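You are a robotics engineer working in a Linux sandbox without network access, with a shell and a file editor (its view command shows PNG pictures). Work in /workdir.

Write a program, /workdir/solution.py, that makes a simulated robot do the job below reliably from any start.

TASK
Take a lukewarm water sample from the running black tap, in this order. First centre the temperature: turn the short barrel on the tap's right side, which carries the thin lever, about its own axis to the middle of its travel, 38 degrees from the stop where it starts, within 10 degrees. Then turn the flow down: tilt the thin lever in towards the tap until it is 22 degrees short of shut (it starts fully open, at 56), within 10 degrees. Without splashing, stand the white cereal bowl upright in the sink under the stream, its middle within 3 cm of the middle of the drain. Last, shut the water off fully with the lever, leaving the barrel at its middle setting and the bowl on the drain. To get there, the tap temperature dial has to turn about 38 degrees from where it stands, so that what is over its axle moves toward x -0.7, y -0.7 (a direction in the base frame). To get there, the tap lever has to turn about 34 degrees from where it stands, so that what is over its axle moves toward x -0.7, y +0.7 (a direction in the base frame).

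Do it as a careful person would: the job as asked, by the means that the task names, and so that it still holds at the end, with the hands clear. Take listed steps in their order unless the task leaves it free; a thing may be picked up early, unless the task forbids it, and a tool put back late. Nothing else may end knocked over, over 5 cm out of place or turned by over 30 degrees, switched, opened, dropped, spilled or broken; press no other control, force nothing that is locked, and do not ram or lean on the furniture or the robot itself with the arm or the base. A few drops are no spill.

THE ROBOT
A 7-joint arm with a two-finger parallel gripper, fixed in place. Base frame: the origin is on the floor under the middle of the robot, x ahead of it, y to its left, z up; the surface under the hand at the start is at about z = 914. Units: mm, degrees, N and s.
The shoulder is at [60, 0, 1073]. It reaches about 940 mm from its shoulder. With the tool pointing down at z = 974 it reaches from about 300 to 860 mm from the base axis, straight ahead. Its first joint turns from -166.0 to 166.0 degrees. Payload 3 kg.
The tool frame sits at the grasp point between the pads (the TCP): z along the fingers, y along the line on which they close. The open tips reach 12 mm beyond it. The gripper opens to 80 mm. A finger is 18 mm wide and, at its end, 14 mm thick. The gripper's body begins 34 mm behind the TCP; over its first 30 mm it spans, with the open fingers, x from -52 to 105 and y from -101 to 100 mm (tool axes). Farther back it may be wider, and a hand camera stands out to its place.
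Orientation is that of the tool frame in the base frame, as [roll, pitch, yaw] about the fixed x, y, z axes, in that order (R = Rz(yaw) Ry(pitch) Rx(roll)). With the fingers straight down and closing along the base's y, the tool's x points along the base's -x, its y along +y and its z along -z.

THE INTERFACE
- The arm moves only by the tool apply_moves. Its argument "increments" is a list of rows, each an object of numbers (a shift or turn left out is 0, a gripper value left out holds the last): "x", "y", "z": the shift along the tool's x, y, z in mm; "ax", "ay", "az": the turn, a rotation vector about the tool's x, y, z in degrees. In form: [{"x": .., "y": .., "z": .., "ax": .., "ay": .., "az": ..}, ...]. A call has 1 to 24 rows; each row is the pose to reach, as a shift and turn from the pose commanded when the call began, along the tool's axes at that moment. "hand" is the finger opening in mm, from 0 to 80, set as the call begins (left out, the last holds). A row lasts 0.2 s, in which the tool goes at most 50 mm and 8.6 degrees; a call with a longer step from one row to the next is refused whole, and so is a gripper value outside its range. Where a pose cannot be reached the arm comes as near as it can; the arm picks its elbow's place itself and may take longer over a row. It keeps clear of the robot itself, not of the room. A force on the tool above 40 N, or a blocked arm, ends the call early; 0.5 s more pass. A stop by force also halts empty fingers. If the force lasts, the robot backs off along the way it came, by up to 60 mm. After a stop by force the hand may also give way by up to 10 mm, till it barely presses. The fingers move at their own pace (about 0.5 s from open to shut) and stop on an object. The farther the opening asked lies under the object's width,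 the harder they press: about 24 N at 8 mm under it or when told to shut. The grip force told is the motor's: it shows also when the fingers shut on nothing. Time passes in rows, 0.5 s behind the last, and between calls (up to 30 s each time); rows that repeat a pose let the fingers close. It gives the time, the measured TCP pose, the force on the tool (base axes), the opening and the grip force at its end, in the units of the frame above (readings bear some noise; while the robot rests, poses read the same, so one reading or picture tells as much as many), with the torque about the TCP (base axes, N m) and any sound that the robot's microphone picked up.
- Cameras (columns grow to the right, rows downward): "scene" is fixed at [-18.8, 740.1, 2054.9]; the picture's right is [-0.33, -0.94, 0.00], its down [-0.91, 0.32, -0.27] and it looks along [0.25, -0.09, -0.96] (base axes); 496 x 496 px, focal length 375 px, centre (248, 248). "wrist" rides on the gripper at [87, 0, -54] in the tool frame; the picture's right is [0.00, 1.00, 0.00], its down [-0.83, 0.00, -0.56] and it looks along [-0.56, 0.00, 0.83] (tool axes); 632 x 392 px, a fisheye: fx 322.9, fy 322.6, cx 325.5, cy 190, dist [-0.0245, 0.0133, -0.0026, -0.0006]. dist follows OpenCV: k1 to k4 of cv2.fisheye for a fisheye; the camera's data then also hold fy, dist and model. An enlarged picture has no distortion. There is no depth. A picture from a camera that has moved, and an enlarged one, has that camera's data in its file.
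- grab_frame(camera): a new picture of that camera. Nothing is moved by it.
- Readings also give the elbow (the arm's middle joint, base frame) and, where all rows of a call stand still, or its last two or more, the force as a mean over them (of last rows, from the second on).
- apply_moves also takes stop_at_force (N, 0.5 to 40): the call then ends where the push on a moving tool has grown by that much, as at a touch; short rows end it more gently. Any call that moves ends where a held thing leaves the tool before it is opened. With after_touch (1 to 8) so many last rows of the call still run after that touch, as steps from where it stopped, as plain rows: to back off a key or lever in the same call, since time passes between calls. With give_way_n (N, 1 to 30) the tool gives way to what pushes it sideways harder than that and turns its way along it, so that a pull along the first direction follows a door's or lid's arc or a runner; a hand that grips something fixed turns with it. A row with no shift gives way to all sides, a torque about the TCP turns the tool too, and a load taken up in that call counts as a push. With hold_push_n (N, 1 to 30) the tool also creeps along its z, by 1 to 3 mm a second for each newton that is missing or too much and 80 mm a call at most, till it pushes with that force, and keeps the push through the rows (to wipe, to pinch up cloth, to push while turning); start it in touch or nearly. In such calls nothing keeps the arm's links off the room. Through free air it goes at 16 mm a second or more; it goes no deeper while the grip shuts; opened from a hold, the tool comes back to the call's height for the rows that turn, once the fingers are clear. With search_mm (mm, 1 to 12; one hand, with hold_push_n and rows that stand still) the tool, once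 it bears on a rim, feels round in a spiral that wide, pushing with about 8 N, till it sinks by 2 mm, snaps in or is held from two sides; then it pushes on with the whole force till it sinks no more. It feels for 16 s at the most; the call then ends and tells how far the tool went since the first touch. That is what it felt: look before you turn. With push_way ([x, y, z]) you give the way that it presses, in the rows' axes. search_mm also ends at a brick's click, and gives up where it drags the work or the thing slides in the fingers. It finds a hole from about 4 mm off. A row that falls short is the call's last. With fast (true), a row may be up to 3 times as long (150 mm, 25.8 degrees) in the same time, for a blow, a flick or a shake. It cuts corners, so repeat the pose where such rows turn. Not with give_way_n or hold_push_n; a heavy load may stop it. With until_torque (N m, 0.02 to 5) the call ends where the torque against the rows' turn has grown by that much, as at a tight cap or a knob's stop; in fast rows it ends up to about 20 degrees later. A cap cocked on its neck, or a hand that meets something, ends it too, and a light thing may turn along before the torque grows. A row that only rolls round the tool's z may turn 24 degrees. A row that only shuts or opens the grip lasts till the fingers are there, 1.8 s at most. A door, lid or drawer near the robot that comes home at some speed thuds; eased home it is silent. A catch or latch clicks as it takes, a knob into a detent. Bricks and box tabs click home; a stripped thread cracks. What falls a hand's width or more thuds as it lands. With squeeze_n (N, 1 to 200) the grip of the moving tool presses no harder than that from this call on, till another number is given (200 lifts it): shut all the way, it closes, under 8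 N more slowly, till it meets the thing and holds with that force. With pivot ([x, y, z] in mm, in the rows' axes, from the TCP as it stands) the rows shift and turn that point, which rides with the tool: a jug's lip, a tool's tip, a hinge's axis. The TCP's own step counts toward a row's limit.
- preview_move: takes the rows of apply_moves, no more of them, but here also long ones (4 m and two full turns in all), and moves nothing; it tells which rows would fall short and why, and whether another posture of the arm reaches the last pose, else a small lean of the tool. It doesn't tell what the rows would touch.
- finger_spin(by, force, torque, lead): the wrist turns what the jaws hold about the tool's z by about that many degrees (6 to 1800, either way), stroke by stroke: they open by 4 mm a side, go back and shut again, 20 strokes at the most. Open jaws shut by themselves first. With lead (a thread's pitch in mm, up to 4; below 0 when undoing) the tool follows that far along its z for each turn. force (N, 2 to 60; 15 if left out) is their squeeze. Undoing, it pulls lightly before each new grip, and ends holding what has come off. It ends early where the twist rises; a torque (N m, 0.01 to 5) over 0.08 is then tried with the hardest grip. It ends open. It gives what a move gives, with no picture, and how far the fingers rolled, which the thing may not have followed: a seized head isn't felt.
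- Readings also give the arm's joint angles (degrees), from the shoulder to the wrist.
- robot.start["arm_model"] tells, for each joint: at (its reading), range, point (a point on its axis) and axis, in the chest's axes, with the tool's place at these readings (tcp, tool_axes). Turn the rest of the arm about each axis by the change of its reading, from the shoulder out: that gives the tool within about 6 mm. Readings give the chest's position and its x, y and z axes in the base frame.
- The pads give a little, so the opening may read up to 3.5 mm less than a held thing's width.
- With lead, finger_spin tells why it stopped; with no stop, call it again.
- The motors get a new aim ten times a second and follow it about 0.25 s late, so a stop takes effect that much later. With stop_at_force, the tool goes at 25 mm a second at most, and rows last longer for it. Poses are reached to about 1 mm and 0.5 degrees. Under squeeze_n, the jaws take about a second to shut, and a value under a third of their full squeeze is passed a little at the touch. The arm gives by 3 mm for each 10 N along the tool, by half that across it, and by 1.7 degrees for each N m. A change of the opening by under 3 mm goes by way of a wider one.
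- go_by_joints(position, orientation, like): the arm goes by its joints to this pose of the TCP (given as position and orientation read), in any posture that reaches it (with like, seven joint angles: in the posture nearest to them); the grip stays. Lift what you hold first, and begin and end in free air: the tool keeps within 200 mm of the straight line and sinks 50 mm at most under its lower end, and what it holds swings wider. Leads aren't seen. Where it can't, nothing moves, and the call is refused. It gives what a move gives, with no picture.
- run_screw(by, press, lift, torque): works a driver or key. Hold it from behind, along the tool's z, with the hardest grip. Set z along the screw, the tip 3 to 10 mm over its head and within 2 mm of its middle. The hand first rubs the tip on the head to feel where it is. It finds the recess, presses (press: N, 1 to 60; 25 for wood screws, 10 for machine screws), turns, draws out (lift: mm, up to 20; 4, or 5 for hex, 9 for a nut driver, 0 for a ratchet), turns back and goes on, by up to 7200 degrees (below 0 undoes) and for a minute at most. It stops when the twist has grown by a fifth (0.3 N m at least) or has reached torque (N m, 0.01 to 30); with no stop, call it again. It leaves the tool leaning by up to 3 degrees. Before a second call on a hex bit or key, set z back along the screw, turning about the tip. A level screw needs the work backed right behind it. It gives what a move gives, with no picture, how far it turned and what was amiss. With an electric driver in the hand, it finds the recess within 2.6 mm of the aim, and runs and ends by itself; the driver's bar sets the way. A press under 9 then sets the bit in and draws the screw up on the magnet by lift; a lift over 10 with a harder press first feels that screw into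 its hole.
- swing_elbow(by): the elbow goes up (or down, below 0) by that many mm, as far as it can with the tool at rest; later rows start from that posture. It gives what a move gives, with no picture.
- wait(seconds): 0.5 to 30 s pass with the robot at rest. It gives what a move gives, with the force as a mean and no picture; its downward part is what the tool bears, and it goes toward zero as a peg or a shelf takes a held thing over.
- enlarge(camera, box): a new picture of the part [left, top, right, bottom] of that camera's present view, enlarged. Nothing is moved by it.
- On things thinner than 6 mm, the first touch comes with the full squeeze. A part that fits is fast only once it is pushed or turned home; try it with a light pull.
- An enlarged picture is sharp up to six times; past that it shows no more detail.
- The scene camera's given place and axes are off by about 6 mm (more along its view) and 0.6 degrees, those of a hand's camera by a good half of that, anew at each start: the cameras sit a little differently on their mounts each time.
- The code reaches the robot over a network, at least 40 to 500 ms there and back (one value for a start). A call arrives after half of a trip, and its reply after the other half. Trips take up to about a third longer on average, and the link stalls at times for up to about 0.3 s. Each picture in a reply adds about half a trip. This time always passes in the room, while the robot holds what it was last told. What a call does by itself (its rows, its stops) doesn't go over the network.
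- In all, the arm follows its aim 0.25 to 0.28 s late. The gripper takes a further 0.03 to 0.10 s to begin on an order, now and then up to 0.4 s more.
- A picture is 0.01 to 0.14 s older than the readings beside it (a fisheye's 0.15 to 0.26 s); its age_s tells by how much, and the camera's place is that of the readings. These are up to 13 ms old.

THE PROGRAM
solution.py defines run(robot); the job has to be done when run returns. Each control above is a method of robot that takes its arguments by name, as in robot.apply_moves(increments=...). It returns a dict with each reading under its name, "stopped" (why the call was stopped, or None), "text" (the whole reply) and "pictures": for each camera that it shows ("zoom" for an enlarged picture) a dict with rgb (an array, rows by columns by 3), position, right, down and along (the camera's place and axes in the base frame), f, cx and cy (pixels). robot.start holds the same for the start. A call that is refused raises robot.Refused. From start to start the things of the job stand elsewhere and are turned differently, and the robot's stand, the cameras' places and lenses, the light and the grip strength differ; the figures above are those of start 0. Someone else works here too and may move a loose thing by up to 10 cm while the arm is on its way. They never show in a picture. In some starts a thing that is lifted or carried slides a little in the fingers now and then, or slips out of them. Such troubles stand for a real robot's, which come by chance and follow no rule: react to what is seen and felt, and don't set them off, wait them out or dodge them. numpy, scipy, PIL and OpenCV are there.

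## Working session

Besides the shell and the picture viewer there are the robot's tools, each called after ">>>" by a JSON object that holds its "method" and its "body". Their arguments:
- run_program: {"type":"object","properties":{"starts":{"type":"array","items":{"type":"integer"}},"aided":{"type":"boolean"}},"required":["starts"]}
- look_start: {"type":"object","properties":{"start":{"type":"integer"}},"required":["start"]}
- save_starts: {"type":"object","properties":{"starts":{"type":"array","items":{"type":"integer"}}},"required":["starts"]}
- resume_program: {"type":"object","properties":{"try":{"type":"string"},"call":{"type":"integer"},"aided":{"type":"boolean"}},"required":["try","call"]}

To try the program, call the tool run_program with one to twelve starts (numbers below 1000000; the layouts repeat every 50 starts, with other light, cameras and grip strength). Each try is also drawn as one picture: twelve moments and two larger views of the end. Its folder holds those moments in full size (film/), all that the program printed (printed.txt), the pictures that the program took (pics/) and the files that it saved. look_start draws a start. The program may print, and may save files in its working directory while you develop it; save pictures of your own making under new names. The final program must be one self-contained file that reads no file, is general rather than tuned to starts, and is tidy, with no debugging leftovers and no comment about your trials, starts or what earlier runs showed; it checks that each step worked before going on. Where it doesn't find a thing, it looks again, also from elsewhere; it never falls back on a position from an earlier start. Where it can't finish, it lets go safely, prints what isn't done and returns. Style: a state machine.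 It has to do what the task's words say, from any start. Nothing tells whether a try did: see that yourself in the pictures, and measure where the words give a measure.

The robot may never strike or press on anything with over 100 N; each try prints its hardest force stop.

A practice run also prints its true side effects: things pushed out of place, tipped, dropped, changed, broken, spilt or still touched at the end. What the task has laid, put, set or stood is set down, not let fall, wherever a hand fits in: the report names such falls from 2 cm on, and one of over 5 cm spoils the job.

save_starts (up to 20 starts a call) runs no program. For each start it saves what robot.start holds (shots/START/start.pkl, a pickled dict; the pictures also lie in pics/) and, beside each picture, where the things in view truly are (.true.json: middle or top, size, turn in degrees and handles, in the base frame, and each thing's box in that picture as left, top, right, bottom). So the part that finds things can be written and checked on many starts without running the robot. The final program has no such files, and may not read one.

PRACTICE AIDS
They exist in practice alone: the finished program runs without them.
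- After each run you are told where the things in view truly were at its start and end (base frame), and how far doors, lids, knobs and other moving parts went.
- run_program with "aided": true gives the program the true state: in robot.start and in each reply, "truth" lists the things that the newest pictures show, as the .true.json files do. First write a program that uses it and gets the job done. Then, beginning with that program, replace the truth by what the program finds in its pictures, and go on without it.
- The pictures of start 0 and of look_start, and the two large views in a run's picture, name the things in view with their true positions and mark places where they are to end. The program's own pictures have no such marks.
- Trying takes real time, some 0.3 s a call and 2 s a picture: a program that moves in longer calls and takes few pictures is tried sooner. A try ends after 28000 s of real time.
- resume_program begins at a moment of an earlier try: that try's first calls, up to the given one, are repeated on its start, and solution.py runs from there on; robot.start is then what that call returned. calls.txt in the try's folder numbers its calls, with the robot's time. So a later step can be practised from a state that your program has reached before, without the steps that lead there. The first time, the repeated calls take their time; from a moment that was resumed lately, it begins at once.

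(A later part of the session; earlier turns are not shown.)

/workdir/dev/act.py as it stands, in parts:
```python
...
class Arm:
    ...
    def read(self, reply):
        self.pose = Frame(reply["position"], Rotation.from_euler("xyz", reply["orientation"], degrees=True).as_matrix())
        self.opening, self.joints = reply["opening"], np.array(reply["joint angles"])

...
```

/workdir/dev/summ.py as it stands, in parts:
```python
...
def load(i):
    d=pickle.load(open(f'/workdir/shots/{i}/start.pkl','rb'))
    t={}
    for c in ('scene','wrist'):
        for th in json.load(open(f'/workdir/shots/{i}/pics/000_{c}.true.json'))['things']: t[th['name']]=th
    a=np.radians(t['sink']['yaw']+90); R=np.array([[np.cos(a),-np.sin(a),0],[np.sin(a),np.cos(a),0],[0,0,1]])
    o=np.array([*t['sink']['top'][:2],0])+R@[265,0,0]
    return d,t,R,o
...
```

```bash
cd /workdir; grep -E "^Step|^Trouble|    mv|joints" runs/026_start169/log.txt | sed 's/ F \[[^]]*\]//; s/ T \[[^]]*\]//' | head -14 | cut -c1-150; cat > dev/t33.py <<'EOF'
import re,glob,sys,numpy as np
num=lambda s:[float(x) for x in re.findall(r'-?\d+\.?\d*',s)]
for f in sorted(sum((glob.glob(f'runs/{p}*/log.txt') for p in sys.argv[1:]),[])):
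    L=open(f).read().split('\n'); Q=np.array([num(l.split(' q [')[1].split(']')[0]) for l in L if ' q [' in l]).astype(int)
    print(f[5:-8],'first',Q[0].tolist(),'q2min',Q[:,1].min(),'q3',Q[:,2].min(),Q[:,2].max(),'swings',sum('joints t' in l for l in L))
EOF
python3 dev/t33.py 020 021 026; python3 - <<'EOF'
import pickle,glob
for f in sorted(glob.glob('/workdir/shots/*/start.pkl'),key=lambda f:int(f.split('/')[-2])):
    d=pickle.load(open(f,'rb')); print(f.split('/')[-2],[int(x) for x in d['joint angles']],end='; ')
EOF
```

```text
Step: find_sink
Step: measure_tap
    mv t7.7 8 {'hand': 80} [-419.  -299.7 1231. ] op 79.8 q [10, -52, 27, 141, 23, 66, -6]  
    mv t12.7 11 {'hand': 80} [-198.8 -139.9 1048.2] op 79.8 q [-80, -16, 119, 124, 4, 16, 19]  
    joints t14.2 [-200.  -140.1 1050.1] like [-104, -10, 142, 124, -18, 17, 36] q [-97, -10, 136, 124, -15, 16, 33] 
    joints t15.6 [-199.8 -139.8 1049.6] like [-121, -8, 160, 124, -26, 18, 41] q [-113, -9, 152, 124, -22, 18, 38] 
    mv t20.4 17 {} [ -87.9 -158.  1122.3] op 79.8 q [-113, -17, 145, 109, 18, 16, -104]  
Step: centre_dial
    mv t25.2 17 {'hand': 80} [-199.4 -139.3 1049.5] op 79.8 q [-67, -26, 107, 124, 33, 19, -2]  
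    mv t27.2 3 {'hand': 80} [-199.3 -139.4 1049.6] op 79.8 q [-67, -26, 107, 124, 33, 19, -2]  
    joints t28.8 [-199.3 -139.9 1049.9] like [-75, -17, 115, 126, 9, 15, 15] q [-74, -17, 114, 125, 11, 16, 14] 
    joints t30.3 [-199.7 -139.4 1049.6] like [-95, -10, 134, 125, -13, 16, 31] q [-90, -11, 129, 125, -9, 16, 28] 
    joints t31.8 [-199.5 -139.8 1049.9] like [-113, -8, 152, 125, -23, 17, 38] q [-105, -9, 144, 125, -19, 17, 36] 
    joints t33.2 [-199.9 -139.4 1050. ] like [-129, -7, 168, 124, -28, 18, 42] q [-118, -8, 156, 125, -24, 17, 39] 
020_start56 first [64, -40, -7, 138, 4, 61, -24] q2min -40 q3 -23 60 swings 4
020_start59 first [18, -44, 6, 141, 11, 62, -18] q2min -44 q3 0 44 swings 0
020_start62 first [78, -34, -17, 133, -23, 63, 37] q2min -38 q3 -26 25 swings 2
020_start65 first [22, -42, 28, 135, 16, 61, 8] q2min -42 q3 6 58 swings 1
020_start66 first [28, -41, 23, 137, 11, 61, 10] q2min -41 q3 8 51 swings 1
020_start67 first [56, -33, 10, 133, 12, 58, -19] q2min -33 q3 -19 41 swings 0
020_start69 first [65, -50, -12, 144, -18, 66, 25] q2min -50 q3 -32 26 swings 2
020_start70 first [44, -48, -5, 144, -5, 62, 3] q2min -48 q3 -13 26 swings 1
020_start75 first [49, -42, 8, 140, 14, 62, -26] q2min -42 q3 -40 62 swings 3
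020_start83 first [-3, -36, -4, 136, -4, 57, 6] q2min -36 q3 -37 28 swings 2
020_start84 first [-52, -41, 15, 138, 22, 64, -35] q2min -41 q3 -23 55 swings 1
020_start85 first [30, -38, 16, 136, 6, 59, 10] q2min -40 q3 16 41 swings 0
021_start104 first [-2, -36, 4, 136, -2, 58, 12] q2min -37 q3 -4 27 swings 1
021_start108 first [53, -41, -2, 139, -8, 61, 18] q2min -41 q3 -34 28 swings 1
021_start113 first [-19, -40, 20, 137, 11, 59, 6] q2min -40 q3 1 47 swings 1
021_start116 first [49, -38, 10, 136, -4, 61, 27] q2min -38 q3 8 31 swings 1
021_start119 first [50, -46, 0, 143, -7, 63, 20] q2min -46 q3 -10 26 swings 1
021_start121 first [57, -37, -4, 137, -12, 60, 26] q2min -38 q3 -17 27 swings 2
021_start122 first [18, -46, 11, 142, 12, 62, -11] q2min -46 q3 5 48 swings 1
021_start123 first [48, -43, -8, 140, -11, 61, 16] q2min -43 q3 -9 29 swings 1
021_start124 first [39, -42, 18, 138, 5, 62, 18] q2min -42 q3 5 41 swings 1
021_start125 first [39, -39, 7, 137, 19, 65, -43] q2min -39 q3 -37 61 swings 3
021_start126 first [33, -43, -2, 141, 0, 61, -3] q2min -43 q3 -23 31 swings 0
021_start128 first [72, -46, -17, 140, -23, 65, 29] q2min -46 q3 -27 28 swings 3
026_start10 first [66, -47, -16, 141, -4, 64, -24] q2min -47 q3 -16 109 swings 7
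026_start12 first [65, -30, -6, 131, -15, 60, 33] q2min -38 q3 -18 54 swings 3
026_start155 first [23, -38, 26, 134, 13, 59, 8] q2min -38 q3 2 50 swings 1
026_start159 first [48, -50, -13, 144, -12, 63, 6] q2min -50 q3 -14 33 swings 1
026_start166 first [24, -47, 28, 138, 17, 64, 8] q2min -47 q3 4 62 swings 1
026_start169 first [10, -52, 27, 141, 23, 66, -6] q2min -93 q3 27 158 swings 53
026_start31 first [-39, -35, -8, 135, -9, 58, 13] q2min -38 q3 -10 32 swings 4
026_start33 first [7, -38, -10, 137, -11, 59, 11] q2min -38 q3 -43 27 swings 2
0 [22, -13, 0, 112, 0, 81, 22]; 1 [-29, -31, -19, 123, -9, 86, -45]; 2 [38, -39, 4, 135, 2, 83, 41]; 3 [26, -11, 0, 119, 0, 72, 26]; 4 [-6, -15, -1, 112, 0, 82, -8]; 5 [46, -24, 1, 124, 0, 80, 48]; 6 [48, -18, 1, 123, 0, 74, 49]; 7 [19, -40, 5, 135, 3, 85, 23]; 8 [44, -17, 2, 112, 0, 84, 46]; 9 [66, -5, 0, 110, 0, 74, 66]; 10 [51, -18, 1, 122, 0, 76, 53]; 11 [75, -17, 1, 121, 0, 76, 76]; 12 [67, -8, 0, 110, 0, 77, 68]; 13 [1, -41, 1, 140, 1, 81, 2]; 14 [6, -14, 1, 121, 0, 73, 7]; 15 [15, -41, 4, 133, 3, 88, 18]; 16 [61, -6, 0, 113, 0, 73, 62]; 17 [22, -34, 3, 132, 2, 82, 25]; 18 [1, -29, -1, 123, 0, 85, 0]; 19 [77, -20, 1, 125, 0, 75, 78]; 20 [3, -42, -1, 145, -1, 77, 2]; 21 [76, -5, 0, 102, 0, 82, 76]; 22 [-17, -20, -3, 115, -1, 84, -20]; 23 [71, -14, 1, 109, 0, 85, 72]; 24 [54, -14, 2, 106, 0, 87, 56]; 25 [50, -28, 2, 126, 1, 82, 52]; 26 [13, -12, 1, 105, 0, 87, 14]; 27 [5, -43, -1, 145, -1, 77, 4]; 28 [57, -23, 2, 119, 0, 83, 59]; 29 [14, -36, 2, 139, 1, 76, 15]; 30 [77, -18, 1, 118, 0, 79, 78]; 31 [-20, -12, -1, 107, 0, 85, -22]; 32 [63, -22, 3, 114, 1, 87, 66]; 33 [19, -37, 3, 140, 2, 76, 21]; 34 [-7, -14, -2, 118, 0, 76, -9]; 35 [76, -11, 1, 113, 0, 77, 77]; 
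```

```bash
cd /workdir; ls; ls dev; wc -l dev/see.py dev/act.py dev/dbg.py; cat dev/build.sh; cat dev/act.py
```

```text
dev
pics
runs
shots
solution.py
start0
a.jpg
a.png
act.py
act_v1.py
act_v2.py
b.jpg
brief.py
build.sh
buildf.py
cal.json
cal.py
dbg.py
e1.py
e10.py
e2.py
e3.py
e4.py
e5.py
e6.py
e7.py
e8.py
e9.py
fault.py
fit0.py
fit1.py
fit2.py
lib.py
lib2.py
m_scene0.jpg
m_scene1.jpg
m_wrist0.jpg
m_wrist1.jpg
model.py
mont.py
opt1.py
opt2.py
opt3.py
opt4.py
opt5.py
opt6.py
opt7.py
ortho.py
see.py
see_old.py
see_v1.py
show.sh
sim.py
summ.py
t1.py
t10.py
t11.py
t12.py
t13.py
t14.py
t15.py
t16.py
t17.py
t18.py
t19.py
t2.py
t20.py
t21.py
t22.py
t23.py
t24.py
t25.py
t26.py
t27.py
t28.py
t29.py
t3.py
t30.py
t31.py
t32.py
t33.py
t4.py
t5.py
t6.py
t7.py
t8.py
t9.py
  471 dev/see.py
  493 dev/act.py
   64 dev/dbg.py
 1028 total
#!/bin/bash
cd /workdir
if [ "$1" = final ]; then cat dev/see.py dev/act.py > solution.py; else cat dev/see.py dev/act.py dev/dbg.py > solution.py; fi
python3 -c "import ast;ast.parse(open('solution.py').read())" && wc -l solution.py


class Trouble(Exception):
    """A step went otherwise than planned; the text says how."""


class Arm:
    """Moves the tool along straight lines.  `aim` is the pose last commanded and `pose` the one measured."""

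    def __init__(self, robot):
        self.robot = robot
        self.read(robot.start)
        self.aim, self.stops = self.pose, 0

    def read(self, reply):
        self.pose = Frame(reply["position"], Rotation.from_euler("xyz", reply["orientation"], degrees=True).as_matrix())
        self.opening, self.joints = reply["opening"], np.array(reply["joint angles"])

    def go(self, *poses, step=40, rest=0, **options):
        """Go through the poses and rest for some rows.  Returns whether a touch that was asked for ended it."""
        rows = [self.aim]
        for pose in poses:
            start = rows[-1]
            shift, rotation = start.gap(pose)
            count = int(max(np.linalg.norm(shift) / step, np.linalg.norm(rotation) / 7)) + 1
            rows += [start.moved(shift * k / count, rotation * k / count) for k in range(1, count + 1)]
        rows = rows[1:] + rows[-1:] * rest
        for first in range(0, len(rows), 24):
            part = rows[first:first + 24]
            increments = [dict(zip(("x", "y", "z", "ax", "ay", "az"), np.concatenate(self.aim.gap(row)).tolist()))
                          for row in part]
            if self.check(self.robot.apply_moves(increments=increments, **options), part[-1]):
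                return True
        return False

    def check(self, reply, aim):
        """Take in the reply to a move.  Returns whether a touch that was asked for ended it."""
        self.read(reply)
        miss, twist = map(np.linalg.norm, self.pose.gap(aim))
        self.aim = self.pose if reply["stopped"] or miss > 2.5 or twist > 1.5 else aim
        touched = "as much as was asked" in (reply["stopped"] or "")
        if not touched and (reply["stopped"] or miss > 15 or twist > 8):
            self.stops += 1
            raise Trouble(reply["stopped"] or "the arm fell short of its aim")
        return touched

    def tool_at(self, joints):
        """The tool's pose in the chest's axes at these joint angles."""
        model, frame = self.robot.start["arm_model"], spot(0, 0, 0)
        for point, axis, angle in zip(model["point"], model["axis"], joints - model["at"]):
            rotation = turn(unit(axis) * angle)
            frame = frame @ Frame(point - rotation @ point, rotation)
        return frame @ Frame(model["tcp"], np.transpose(model["tool_axes"]))

    def swing(self, joint, low, high):
        """Swing the elbow round the resting tool, in small stages, until a joint's angle is about in this range."""
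        def misses(joints):
            return np.r_[10 * np.concatenate(tool.gap(self.tool_at(joints))), joints[joint] - goal]

        for _ in range(8):
            tool, aim, goal = self.tool_at(self.joints), self.aim, np.clip(self.joints[joint], low, high)
            if abs(self.joints[joint] - goal) < 8:
                break
            like = least_squares(misses, self.joints, bounds=(self.joints - 24, self.joints + 24), max_nfev=60).x
            orientation = Rotation.from_matrix(aim.axes).as_euler("xyz", degrees=True)
            self.check(self.robot.go_by_joints(position=aim.origin.tolist(), orientation=orientation.tolist(),
                                               like=like.tolist()), aim)

    def grip(self, opening, **options):
        self.go(rest=4 if opening == 0 else 3, hand=opening, **options)

    def back_off(self, distance, **options):
        self.go(self.aim.moved(-distance * UP), **options)


def pointing(place, azimuth, dip):
    """A tool pose with the hand camera on its lower side."""
    return Frame(place, axes_from(heading(azimuth, dip), -UP))


def limited(vector, most):
    return vector * min(1.0, most / max(np.linalg.norm(vector), 1e-9))


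def levelling(axis):
    """The rotation vector that turns an axis upright."""
    return unit(np.cross(axis, UP)) * np.degrees(np.arccos(np.clip(axis[2], -1, 1)))


def lever_grip(tilt, dial):
    """The tool's pose for holding the lever near its end, so that it can tilt between the pads."""
    way = heading(30, 48)
    across = unit(np.cross(way, lever_frame(OPEN_TILT, dial).axes[:, 2]))
    x = np.cross(across, way)
    return Frame(lever_frame(tilt, dial).out(49 * UP), axes_from(way, -x * np.sign(x[1])))


def rim_grip(bowl, side):
    """The tool's pose for holding the bowl's rim at the azimuth `side`; it follows a tilted bowl only partly."""
    tilt = -levelling(bowl.axes[:, 2])
    exact = turn(tilt) @ turn(UP * side)
    return Frame(bowl.origin + exact @ RIM_GRIP.origin, turn(limited(tilt, MOST_LEAN)) @ turn(UP * side) @ RIM_GRIP.axes)


def tilted(frame, angles, height=0.0):
    """Copies of a frame, tilted by these angles in several directions about a point at this height in it."""
    return [frame.moved(height * UP, way * angle).moved(-height * UP)
            for angle in angles for way in heading(np.arange(0, 360, 60))]


OPEN_TILT, LOW_TILT, MIDDLE_DIAL = 56.0, 22.0, 38.0
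TILT_LAG, DIAL_LAG = 5.5, 1.5
ELBOW_AT_TAP, ELBOW_AT_DRAIN, ELBOW_TO_FOLD = (4, -70, -28), (4, -75, -47), (2, 10, 20)
MOST_LEAN = 8.0
ON_COUNTER, IN_BASIN, IN_HAND = (10, 10, 1, 1, 1), (12, 12, 5, 12, 12), (10, 10, 10, 10, 10)
RIM_GRIP = Frame([68.5, 0, 51], axes_from(heading(180, 72), [0, 1, 0]) @ turn([0, 8, 0]))
FIRST_AXIS = np.array([60.0, 0.0, 0.0])

# Tool poses in the sink frame, and the areas (u range, v range, height) where the bowl can stand.
OVERVIEW = pointing((-420, -300, 1230), 35, 68)
HUB = pointing((-300, -250, 1150), 25, 62)
LEVER_VIEWS = pointing((-200, -140, 1050), 22, 56), pointing((-260, -210, 1070), 28, 60)
SEARCH_VIEWS = (pointing((-300, -480, 1230), -20, 85), pointing((-300, -720, 1230), -10, 88),
                pointing((-300, -150, 1150), 30, 88))
COUNTER, BASIN = ((-520, -80), (-880, -400), COUNTER_Z), ((-420, -100), (-330, 330), BASIN_Z)


class Job:
    """The state machine.  Each state is a method that does one step, checks it and returns the next state."""

    TRIES, STOPS = 6, 3  # It gives up after more visits to one state, or more unplanned stops of the arm.

    def __init__(self, robot):
        self.robot, self.arm = robot, Arm(robot)
        self.sink, self.mount = None, np.zeros(6)
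        self.lever, self.drain, self.bowl, self.held = np.array([OPEN_TILT, 0.0]), None, None, None
        self.visits = Counter()
        self.undone = ["centre the temperature", "turn the flow down", "stand the bowl on the drain",
                       "shut the water off"]

    def run(self):
        state = self.find_sink
        while state:
            self.visits[state] += 1
            if self.visits[state] > self.TRIES or self.arm.stops > self.STOPS:
                return self.give_up()
            print("Step:", state.__name__)
            try:
                state = state()
            except (Trouble, self.robot.Refused) as trouble:
                print("Trouble:", trouble)
                state = self.recover(state)
        print("Done.")

    # States

    def find_sink(self):
        """Find the sink roughly; each further try looks from another place close to the robot."""
        tries = self.visits[self.find_sink]
        if tries > 1:
            x, y, _ = self.robot.start["position"] - FIRST_AXIS
            azimuth = np.degrees(np.arctan2(y, x)) + (0, 35, -35)[(tries - 2) % 3]
            self.arm.go(pointing(FIRST_AXIS + 350 * heading(azimuth) + 1300 * UP, azimuth, 70), rest=2, hand=80)
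        for camera in ("scene", "wrist"):
            score, sink = find_sink(self.look(camera))
            if score > 0.9:
                self.sink = sink
                return self.measure_tap
        raise Trouble("the sink isn't in sight")

    def measure_tap(self):
        """Pin down the sink frame and the hand camera's mounting from three views of the tap."""
        self.go(OVERVIEW, rest=2, hand=80)
        self.mount = fit_mount(self.look())
        views = [self.look()]
        sink, score = snap_to_tap(views[0], self.sink, self.lever)
        if score < 0.6:
            raise Trouble("the tap isn't where the first look put it")
        self.refit_tap(views, sink)
        self.face_tap()
        views.append(self.look())
        self.refit_tap(views, self.sink)
        self.go(lever_grip(*self.lever).moved(-150 * UP), rest=2)
        self.refit_tap(views + [self.look()], self.sink)
        return self.centre_dial

    def centre_dial(self):
        tilt, dial = self.read_lever()
        if abs(dial - MIDDLE_DIAL) > 6:
            self.work_lever(tilt)
            return self.centre_dial
        self.finished("centre the temperature")
        return self.lower_flow

    def lower_flow(self):
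        tilt, dial = self.read_lever()
        if abs(tilt - LOW_TILT) > 6 or abs(dial - MIDDLE_DIAL) > 7:
            self.work_lever(LOW_TILT + TILT_LAG * np.sign(LOW_TILT - tilt))
            return self.lower_flow
        self.finished("turn the flow down")
        return self.find_drain

    def find_drain(self):
        """Measure the drain with the hand turned as it will be when it sets the bowl down."""
        tries = self.visits[self.find_drain] - 1
        self.enter_basin(self.carrying(spot(-235, -10 - 15 * tries, 780 + 10 * tries)), hand=80)
        self.drain, contrast = find_drain(self.look(), self.sink)
        if contrast < 0.012:
            raise Trouble("the drain isn't in sight")
        return self.find_bowl

    def find_bowl(self):
        """Look for the bowl with the scene camera, then with the hand camera from above counter and basin."""
        poses = SEARCH_VIEWS if self.visits[self.find_bowl] % 3 == 0 else (None, *SEARCH_VIEWS)
        for pose in poses:
            if pose:
                self.withdraw()
                self.go(pose, rest=2, hand=80)
            view = self.look("wrist" if pose else "scene")
            self.bowl = self.search(view, *COUNTER) or self.search(view, *BASIN)
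            if self.bowl:
                return self.reach_bowl
        raise Trouble("the bowl isn't in sight")

    def reach_bowl(self):
        """Hover over the bowl, clear of the stream and the shelf, and see where it is now."""
        u, v, z = self.bowl.origin
        side = self.side_at(self.bowl)
        if in_basin(self.bowl):
            self.enter_basin(rim_grip(spot(min(u, -235), v, 830), side), hand=40)
            self.arm.swing(*ELBOW_AT_DRAIN)
        else:
            if self.tool().origin[1] > -400:
                self.withdraw()
            hover = rim_grip(spot(min(u, -160), v, z + 175), side)
            self.go(self.tool_raised_to(hover.origin[2]), hover, rest=2, hand=40)
        view, foot = self.look(), BASIN_Z if in_basin(self.bowl) else COUNTER_Z
        self.bowl = self.search(view, (u - 130, u + 130), (v - 130, v + 130), foot) or self.refit_bowl(view)
        return self.pick_bowl if self.bowl else self.find_bowl

    def pick_bowl(self):
        """Come down on the rim, making sure on the way that the bowl is still there, and lift it."""
        side = self.side_at(self.bowl)
        self.go(rim_grip(self.bowl, side).moved(-55 * UP), rest=2, hand=40)
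        bowl = self.refit_bowl(self.look())
        if bowl is None:
            return self.reach_bowl
        grip = rim_grip(bowl, side)
        self.go(grip.moved(-40 * UP), step=15)
        if self.go(grip, step=8, stop_at_force=8):
            raise Trouble("a finger met the bowl")
        self.arm.grip(0, squeeze_n=200)
        if not self.grips_well():
            raise Trouble("the fingers shut on nothing")
        self.bowl, self.held = bowl, RIM_GRIP.inverse()
        if self.off_drain() < 35:
            return self.set_bowl  # By now it is heavy with water, so it is righted where it stands.
        self.go(self.tool_raised_to(self.tool().origin[2] + 30), step=10, rest=2)
        self.check_hold()
        if not self.grips_well() or (RIM_GRIP @ self.held).origin[2] < -12:
            print("The bowl has slid in the fingers and is taken anew.")
            self.put_down()
            return self.reach_bowl
        return self.carry_bowl

    def carry_bowl(self):
        """Carry the bowl low, clear of what stands along the wall, down into the basin and round the stream."""
        bowl = self.tool() @ self.held
        u, v, _ = bowl.origin
        ways = [] if in_basin(bowl) else [(min(u, -330), v, 950), (-300, max(v, -400), 950), (-230, -250, 935)]
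        self.go(*(self.holding(*place) for place in (*ways, (-220, -235, 785))), step=25, rest=2)
        self.check_hold()
        self.go(self.holding(-250, -70, 795), step=25)
        self.arm.swing(*ELBOW_AT_DRAIN)
        self.go(self.holding(-240, 10, 785), self.holding(*self.drain + [-5, 12], BASIN_Z + 40), step=25)
        return self.set_bowl

    def set_bowl(self):
        """Lower the foot into the drain before the bowl fills; where it lands on the lip, feel for the hole."""
        for shift in ([0, 0], *5 * heading(np.array([180, 0, 90, 270]))[:, :2], [0, 0]):
            above = self.holding(*self.drain + shift, BASIN_Z + 10)
            self.go(above, step=20)
            touched = self.go(self.tool_raised_to(above.origin[2] - 32), step=4, stop_at_force=6)
            if not touched or (self.tool() @ self.held).origin[2] < BASIN_Z - 2.5:
                break
        self.let_go()
        return self.check_bowl

    def check_bowl(self):
        seated = spot(*self.drain, BASIN_Z - 8)
        for place in (spot(-230, self.drain[1], 820), spot(-245, self.drain[1], 865)):
            self.enter_basin(self.carrying(place))
            self.bowl = fit_bowl(self.look(), self.sink, [seated, *tilted(seated, [15], RIM_HEIGHT)], IN_BASIN, 0.66)
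            if self.bowl:
                break
        else:
            return self.find_bowl
        print(f"The bowl is {self.off_drain():.0f} mm off the drain and leans {self.bowl.tilt():.0f} degrees.")
        if self.off_drain() > 15 or self.bowl.tilt() > 7:
            return self.pick_bowl
        self.finished("stand the bowl on the drain")
        return self.shut_off

    def shut_off(self):
        """Push the lever against its stop, and see that it stays there with the barrel still centred."""
        if in_basin(self.tool()):
            self.go(self.basin_mouth())
        self.work_lever(-14, stop_at_force=14)
        tilt, dial = self.read_lever()
        if tilt > 0.7 + 0.5 * self.visits[self.shut_off] or abs(dial - MIDDLE_DIAL) > 7:
            return self.shut_off
        self.finished("shut the water off")
        self.go(LEVER_VIEWS[1])
        return None

    # Trouble

    def recover(self, state):
        """Get clear after trouble in a state, and choose where to go on."""
        if state in (self.find_sink, self.measure_tap):
            return self.find_sink
        try:
            if self.holds_bowl():
                self.go(self.tool_raised_to(self.tool().origin[2] + 15), step=10)
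                return self.carry_bowl
            self.let_go()
        except (Trouble, self.robot.Refused) as trouble:
            print("Trouble:", trouble)
        if state in (self.reach_bowl, self.pick_bowl, self.carry_bowl, self.set_bowl):
            return self.find_bowl
        return state

    def give_up(self):
        try:
            if self.sink:
                self.put_down() if self.holds_bowl() else self.let_go()
                self.withdraw()
        except (Trouble, self.robot.Refused) as trouble:
            print("Trouble:", trouble)
        print("Not done:", "; ".join(self.undone))

    def finished(self, step):
        self.undone = [other for other in self.undone if other != step]

    # Looking

    def look(self, camera="wrist"):
        picture = self.robot.grab_frame(camera=camera)["pictures"][camera]
        return View(picture, self.arm.pose, self.arm.opening, self.mount) if camera == "wrist" else View(picture)

    def refit_tap(self, views, sink):
        sink, mount, share = fit_tap(views, sink, self.lever, self.mount)
        if share < 0.55:
            raise Trouble("the views of the tap disagree")
        self.sink, self.mount = sink, mount

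    def read_lever(self):
        for pose in LEVER_VIEWS:
            self.go(pose, rest=2, hand=80)
            lever, share = fit_lever(self.look(), self.sink)
            if share > 0.7:
                print(f"The lever is at {lever[0]:.1f} and the barrel at {lever[1]:.1f} degrees.")
                self.lever = lever
                return lever
        raise Trouble("the lever can't be made out")

    def search(self, view, us, vs, foot):
        """The bowl, if the view shows it clearly within these ranges with its foot at this height."""
        rims = find_rims(view, self.sink, us, vs, foot, 3)
        if foot == COUNTER_Z:
            return fit_bowl(view, self.sink, rims, ON_COUNTER, 0.76)
        leaning = [guess for rim in rims[:1] for guess in tilted(rim, [15], RIM_HEIGHT)]
        return fit_bowl(view, self.sink, rims + leaning, IN_BASIN, 0.76)

    def refit_bowl(self, view):
        """The bowl, if it is still about where it was."""
        return fit_bowl(view, self.sink, [self.bowl], IN_BASIN if in_basin(self.bowl) else ON_COUNTER)

    def off_drain(self):
        return np.linalg.norm(self.bowl.out(UP * RIM_HEIGHT / 2)[:2] - self.drain)

    def grips_well(self):
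        return 5 < self.arm.opening < 22

    def holds_bowl(self):
        return self.held is not None and self.arm.opening > 1.5

    def check_hold(self):
        """Make sure that the bowl is still in the hand, and see how it sits there now."""
        if not self.holds_bowl():
            raise Trouble("the bowl has left the fingers")
        tool = self.tool()
        guesses = [frame.moved(slide * UP) @ self.held for frame in (tool, *tilted(tool, [10, 22])) for slide in (0, 16)]
        bowl = fit_bowl(self.look(), self.sink, guesses, IN_HAND)
        if bowl:
            self.held = tool.inverse() @ bowl

    # Moving

    def go(self, *poses, **options):
        return self.arm.go(*(self.sink @ pose for pose in poses), **options)

    def tool(self):
        return self.sink.inverse() @ self.arm.pose

    def tool_raised_to(self, height):
        aim = self.sink.inverse() @ self.arm.aim
        return Frame([*aim.origin[:2], height], aim.axes)

    def basin_mouth(self):
        return self.carrying(spot(-255, -120, 920))

    def enter_basin(self, pose, **options):
        ways = [pose]
        if not in_basin(self.tool()):
            if self.tool().origin[1] < -300:
                self.withdraw()
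            ways.insert(0, self.basin_mouth())
        self.go(*ways, rest=2, **options)

    def withdraw(self):
        """Bring the empty hand up out of the basin or off the counter, to where all ways meet."""
        tool = self.tool()
        if in_basin(tool):
            self.arm.swing(*ELBOW_TO_FOLD)
            self.go(self.basin_mouth(), HUB)
        else:
            self.go(self.tool_raised_to(max(tool.origin[2], 1140 if tool.origin[1] < -400 else 0)), HUB)

    def put_down(self):
        self.go(self.tool_raised_to(BASIN_Z), step=4, stop_at_force=4)
        self.let_go()

    def let_go(self):
        self.held = None
        self.arm.grip(max(36, min(self.arm.opening, 80)))
        self.arm.back_off(50)

    def face_tap(self):
        """Come before the tap, with the forearm rolled so that it will pass clear of the spout."""
        self.go(LEVER_VIEWS[0], rest=2, hand=80)
        self.arm.swing(*ELBOW_AT_TAP)

    def work_lever(self, tilt, **options):
        """Grip the lever, lead it along its arc to this tilt and the barrel's middle, and let go."""
        self.face_tap()
        start = self.lever * (self.lever > [0, 12])  # Close to its stop, the barrel's turn can't be told from zero.
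        grip = lever_grip(*start)
        self.go(grip.moved(-120 * UP), grip.moved(-45 * UP), hand=30)
        if self.go(grip, step=10, stop_at_force=8):
            raise Trouble("a finger met the tap")
        self.arm.grip(0, squeeze_n=24)
        if not self.grips_well():
            raise Trouble("the fingers missed the lever")
        arc = np.linspace(start, (tilt, MIDDLE_DIAL + DIAL_LAG), 13)[1:]
        if self.go(*(lever_grip(*angles) for angles in arc), **options):
            self.go(spot(0, 4.5, 0) @ self.tool(), step=2, rest=2)  # The hand gives way after a touch: press it home.
        self.arm.grip(30)
        self.arm.back_off(120)

    def side_at(self, bowl):
        """Where on the rim to hold a bowl at this place: at the front, as far as the arm has room to fold."""
        axis = self.sink.into(FIRST_AXIS)
        u, v, z = bowl.origin
        if v > -380:
            side = np.clip(132 + np.degrees(np.arctan2(v - axis[1], u - axis[0])), 156, 180)
            clear_of_front = np.interp(u + max(z - BASIN_Z, 0), (-340, -300, -180, -170), (80, 92, 155, 180))
            clear_of_end = np.interp(v, (-310, -240), (135, 180))
            return min(side, clear_of_front, clear_of_end)
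        for side in range(180, 0, -5):
            wrist = rim_grip(spot(*bowl.origin), side).out(-210 * UP)
            if np.linalg.norm((wrist - axis)[:2]) > 350:
                break
        return side

    def carrying(self, place):
        """The tool's pose for an upright bowl at this place."""
        return rim_grip(place, self.side_at(place))

    def holding(self, u, v, z):
        """The tool's pose that puts the foot of the bowl, as it sits in the hand, at this place."""
        place = spot(u, v, z)
        axes = self.carrying(place).axes
        axes = turn(limited(levelling(axes @ self.held.axes[:, 2]), MOST_LEAN)) @ axes
        return Frame(place.origin - axes @ self.held.origin, axes)


def in_basin(frame):
    return frame.origin[2] < COUNTER_Z - 10


def run(robot):
    Job(robot).run()
```

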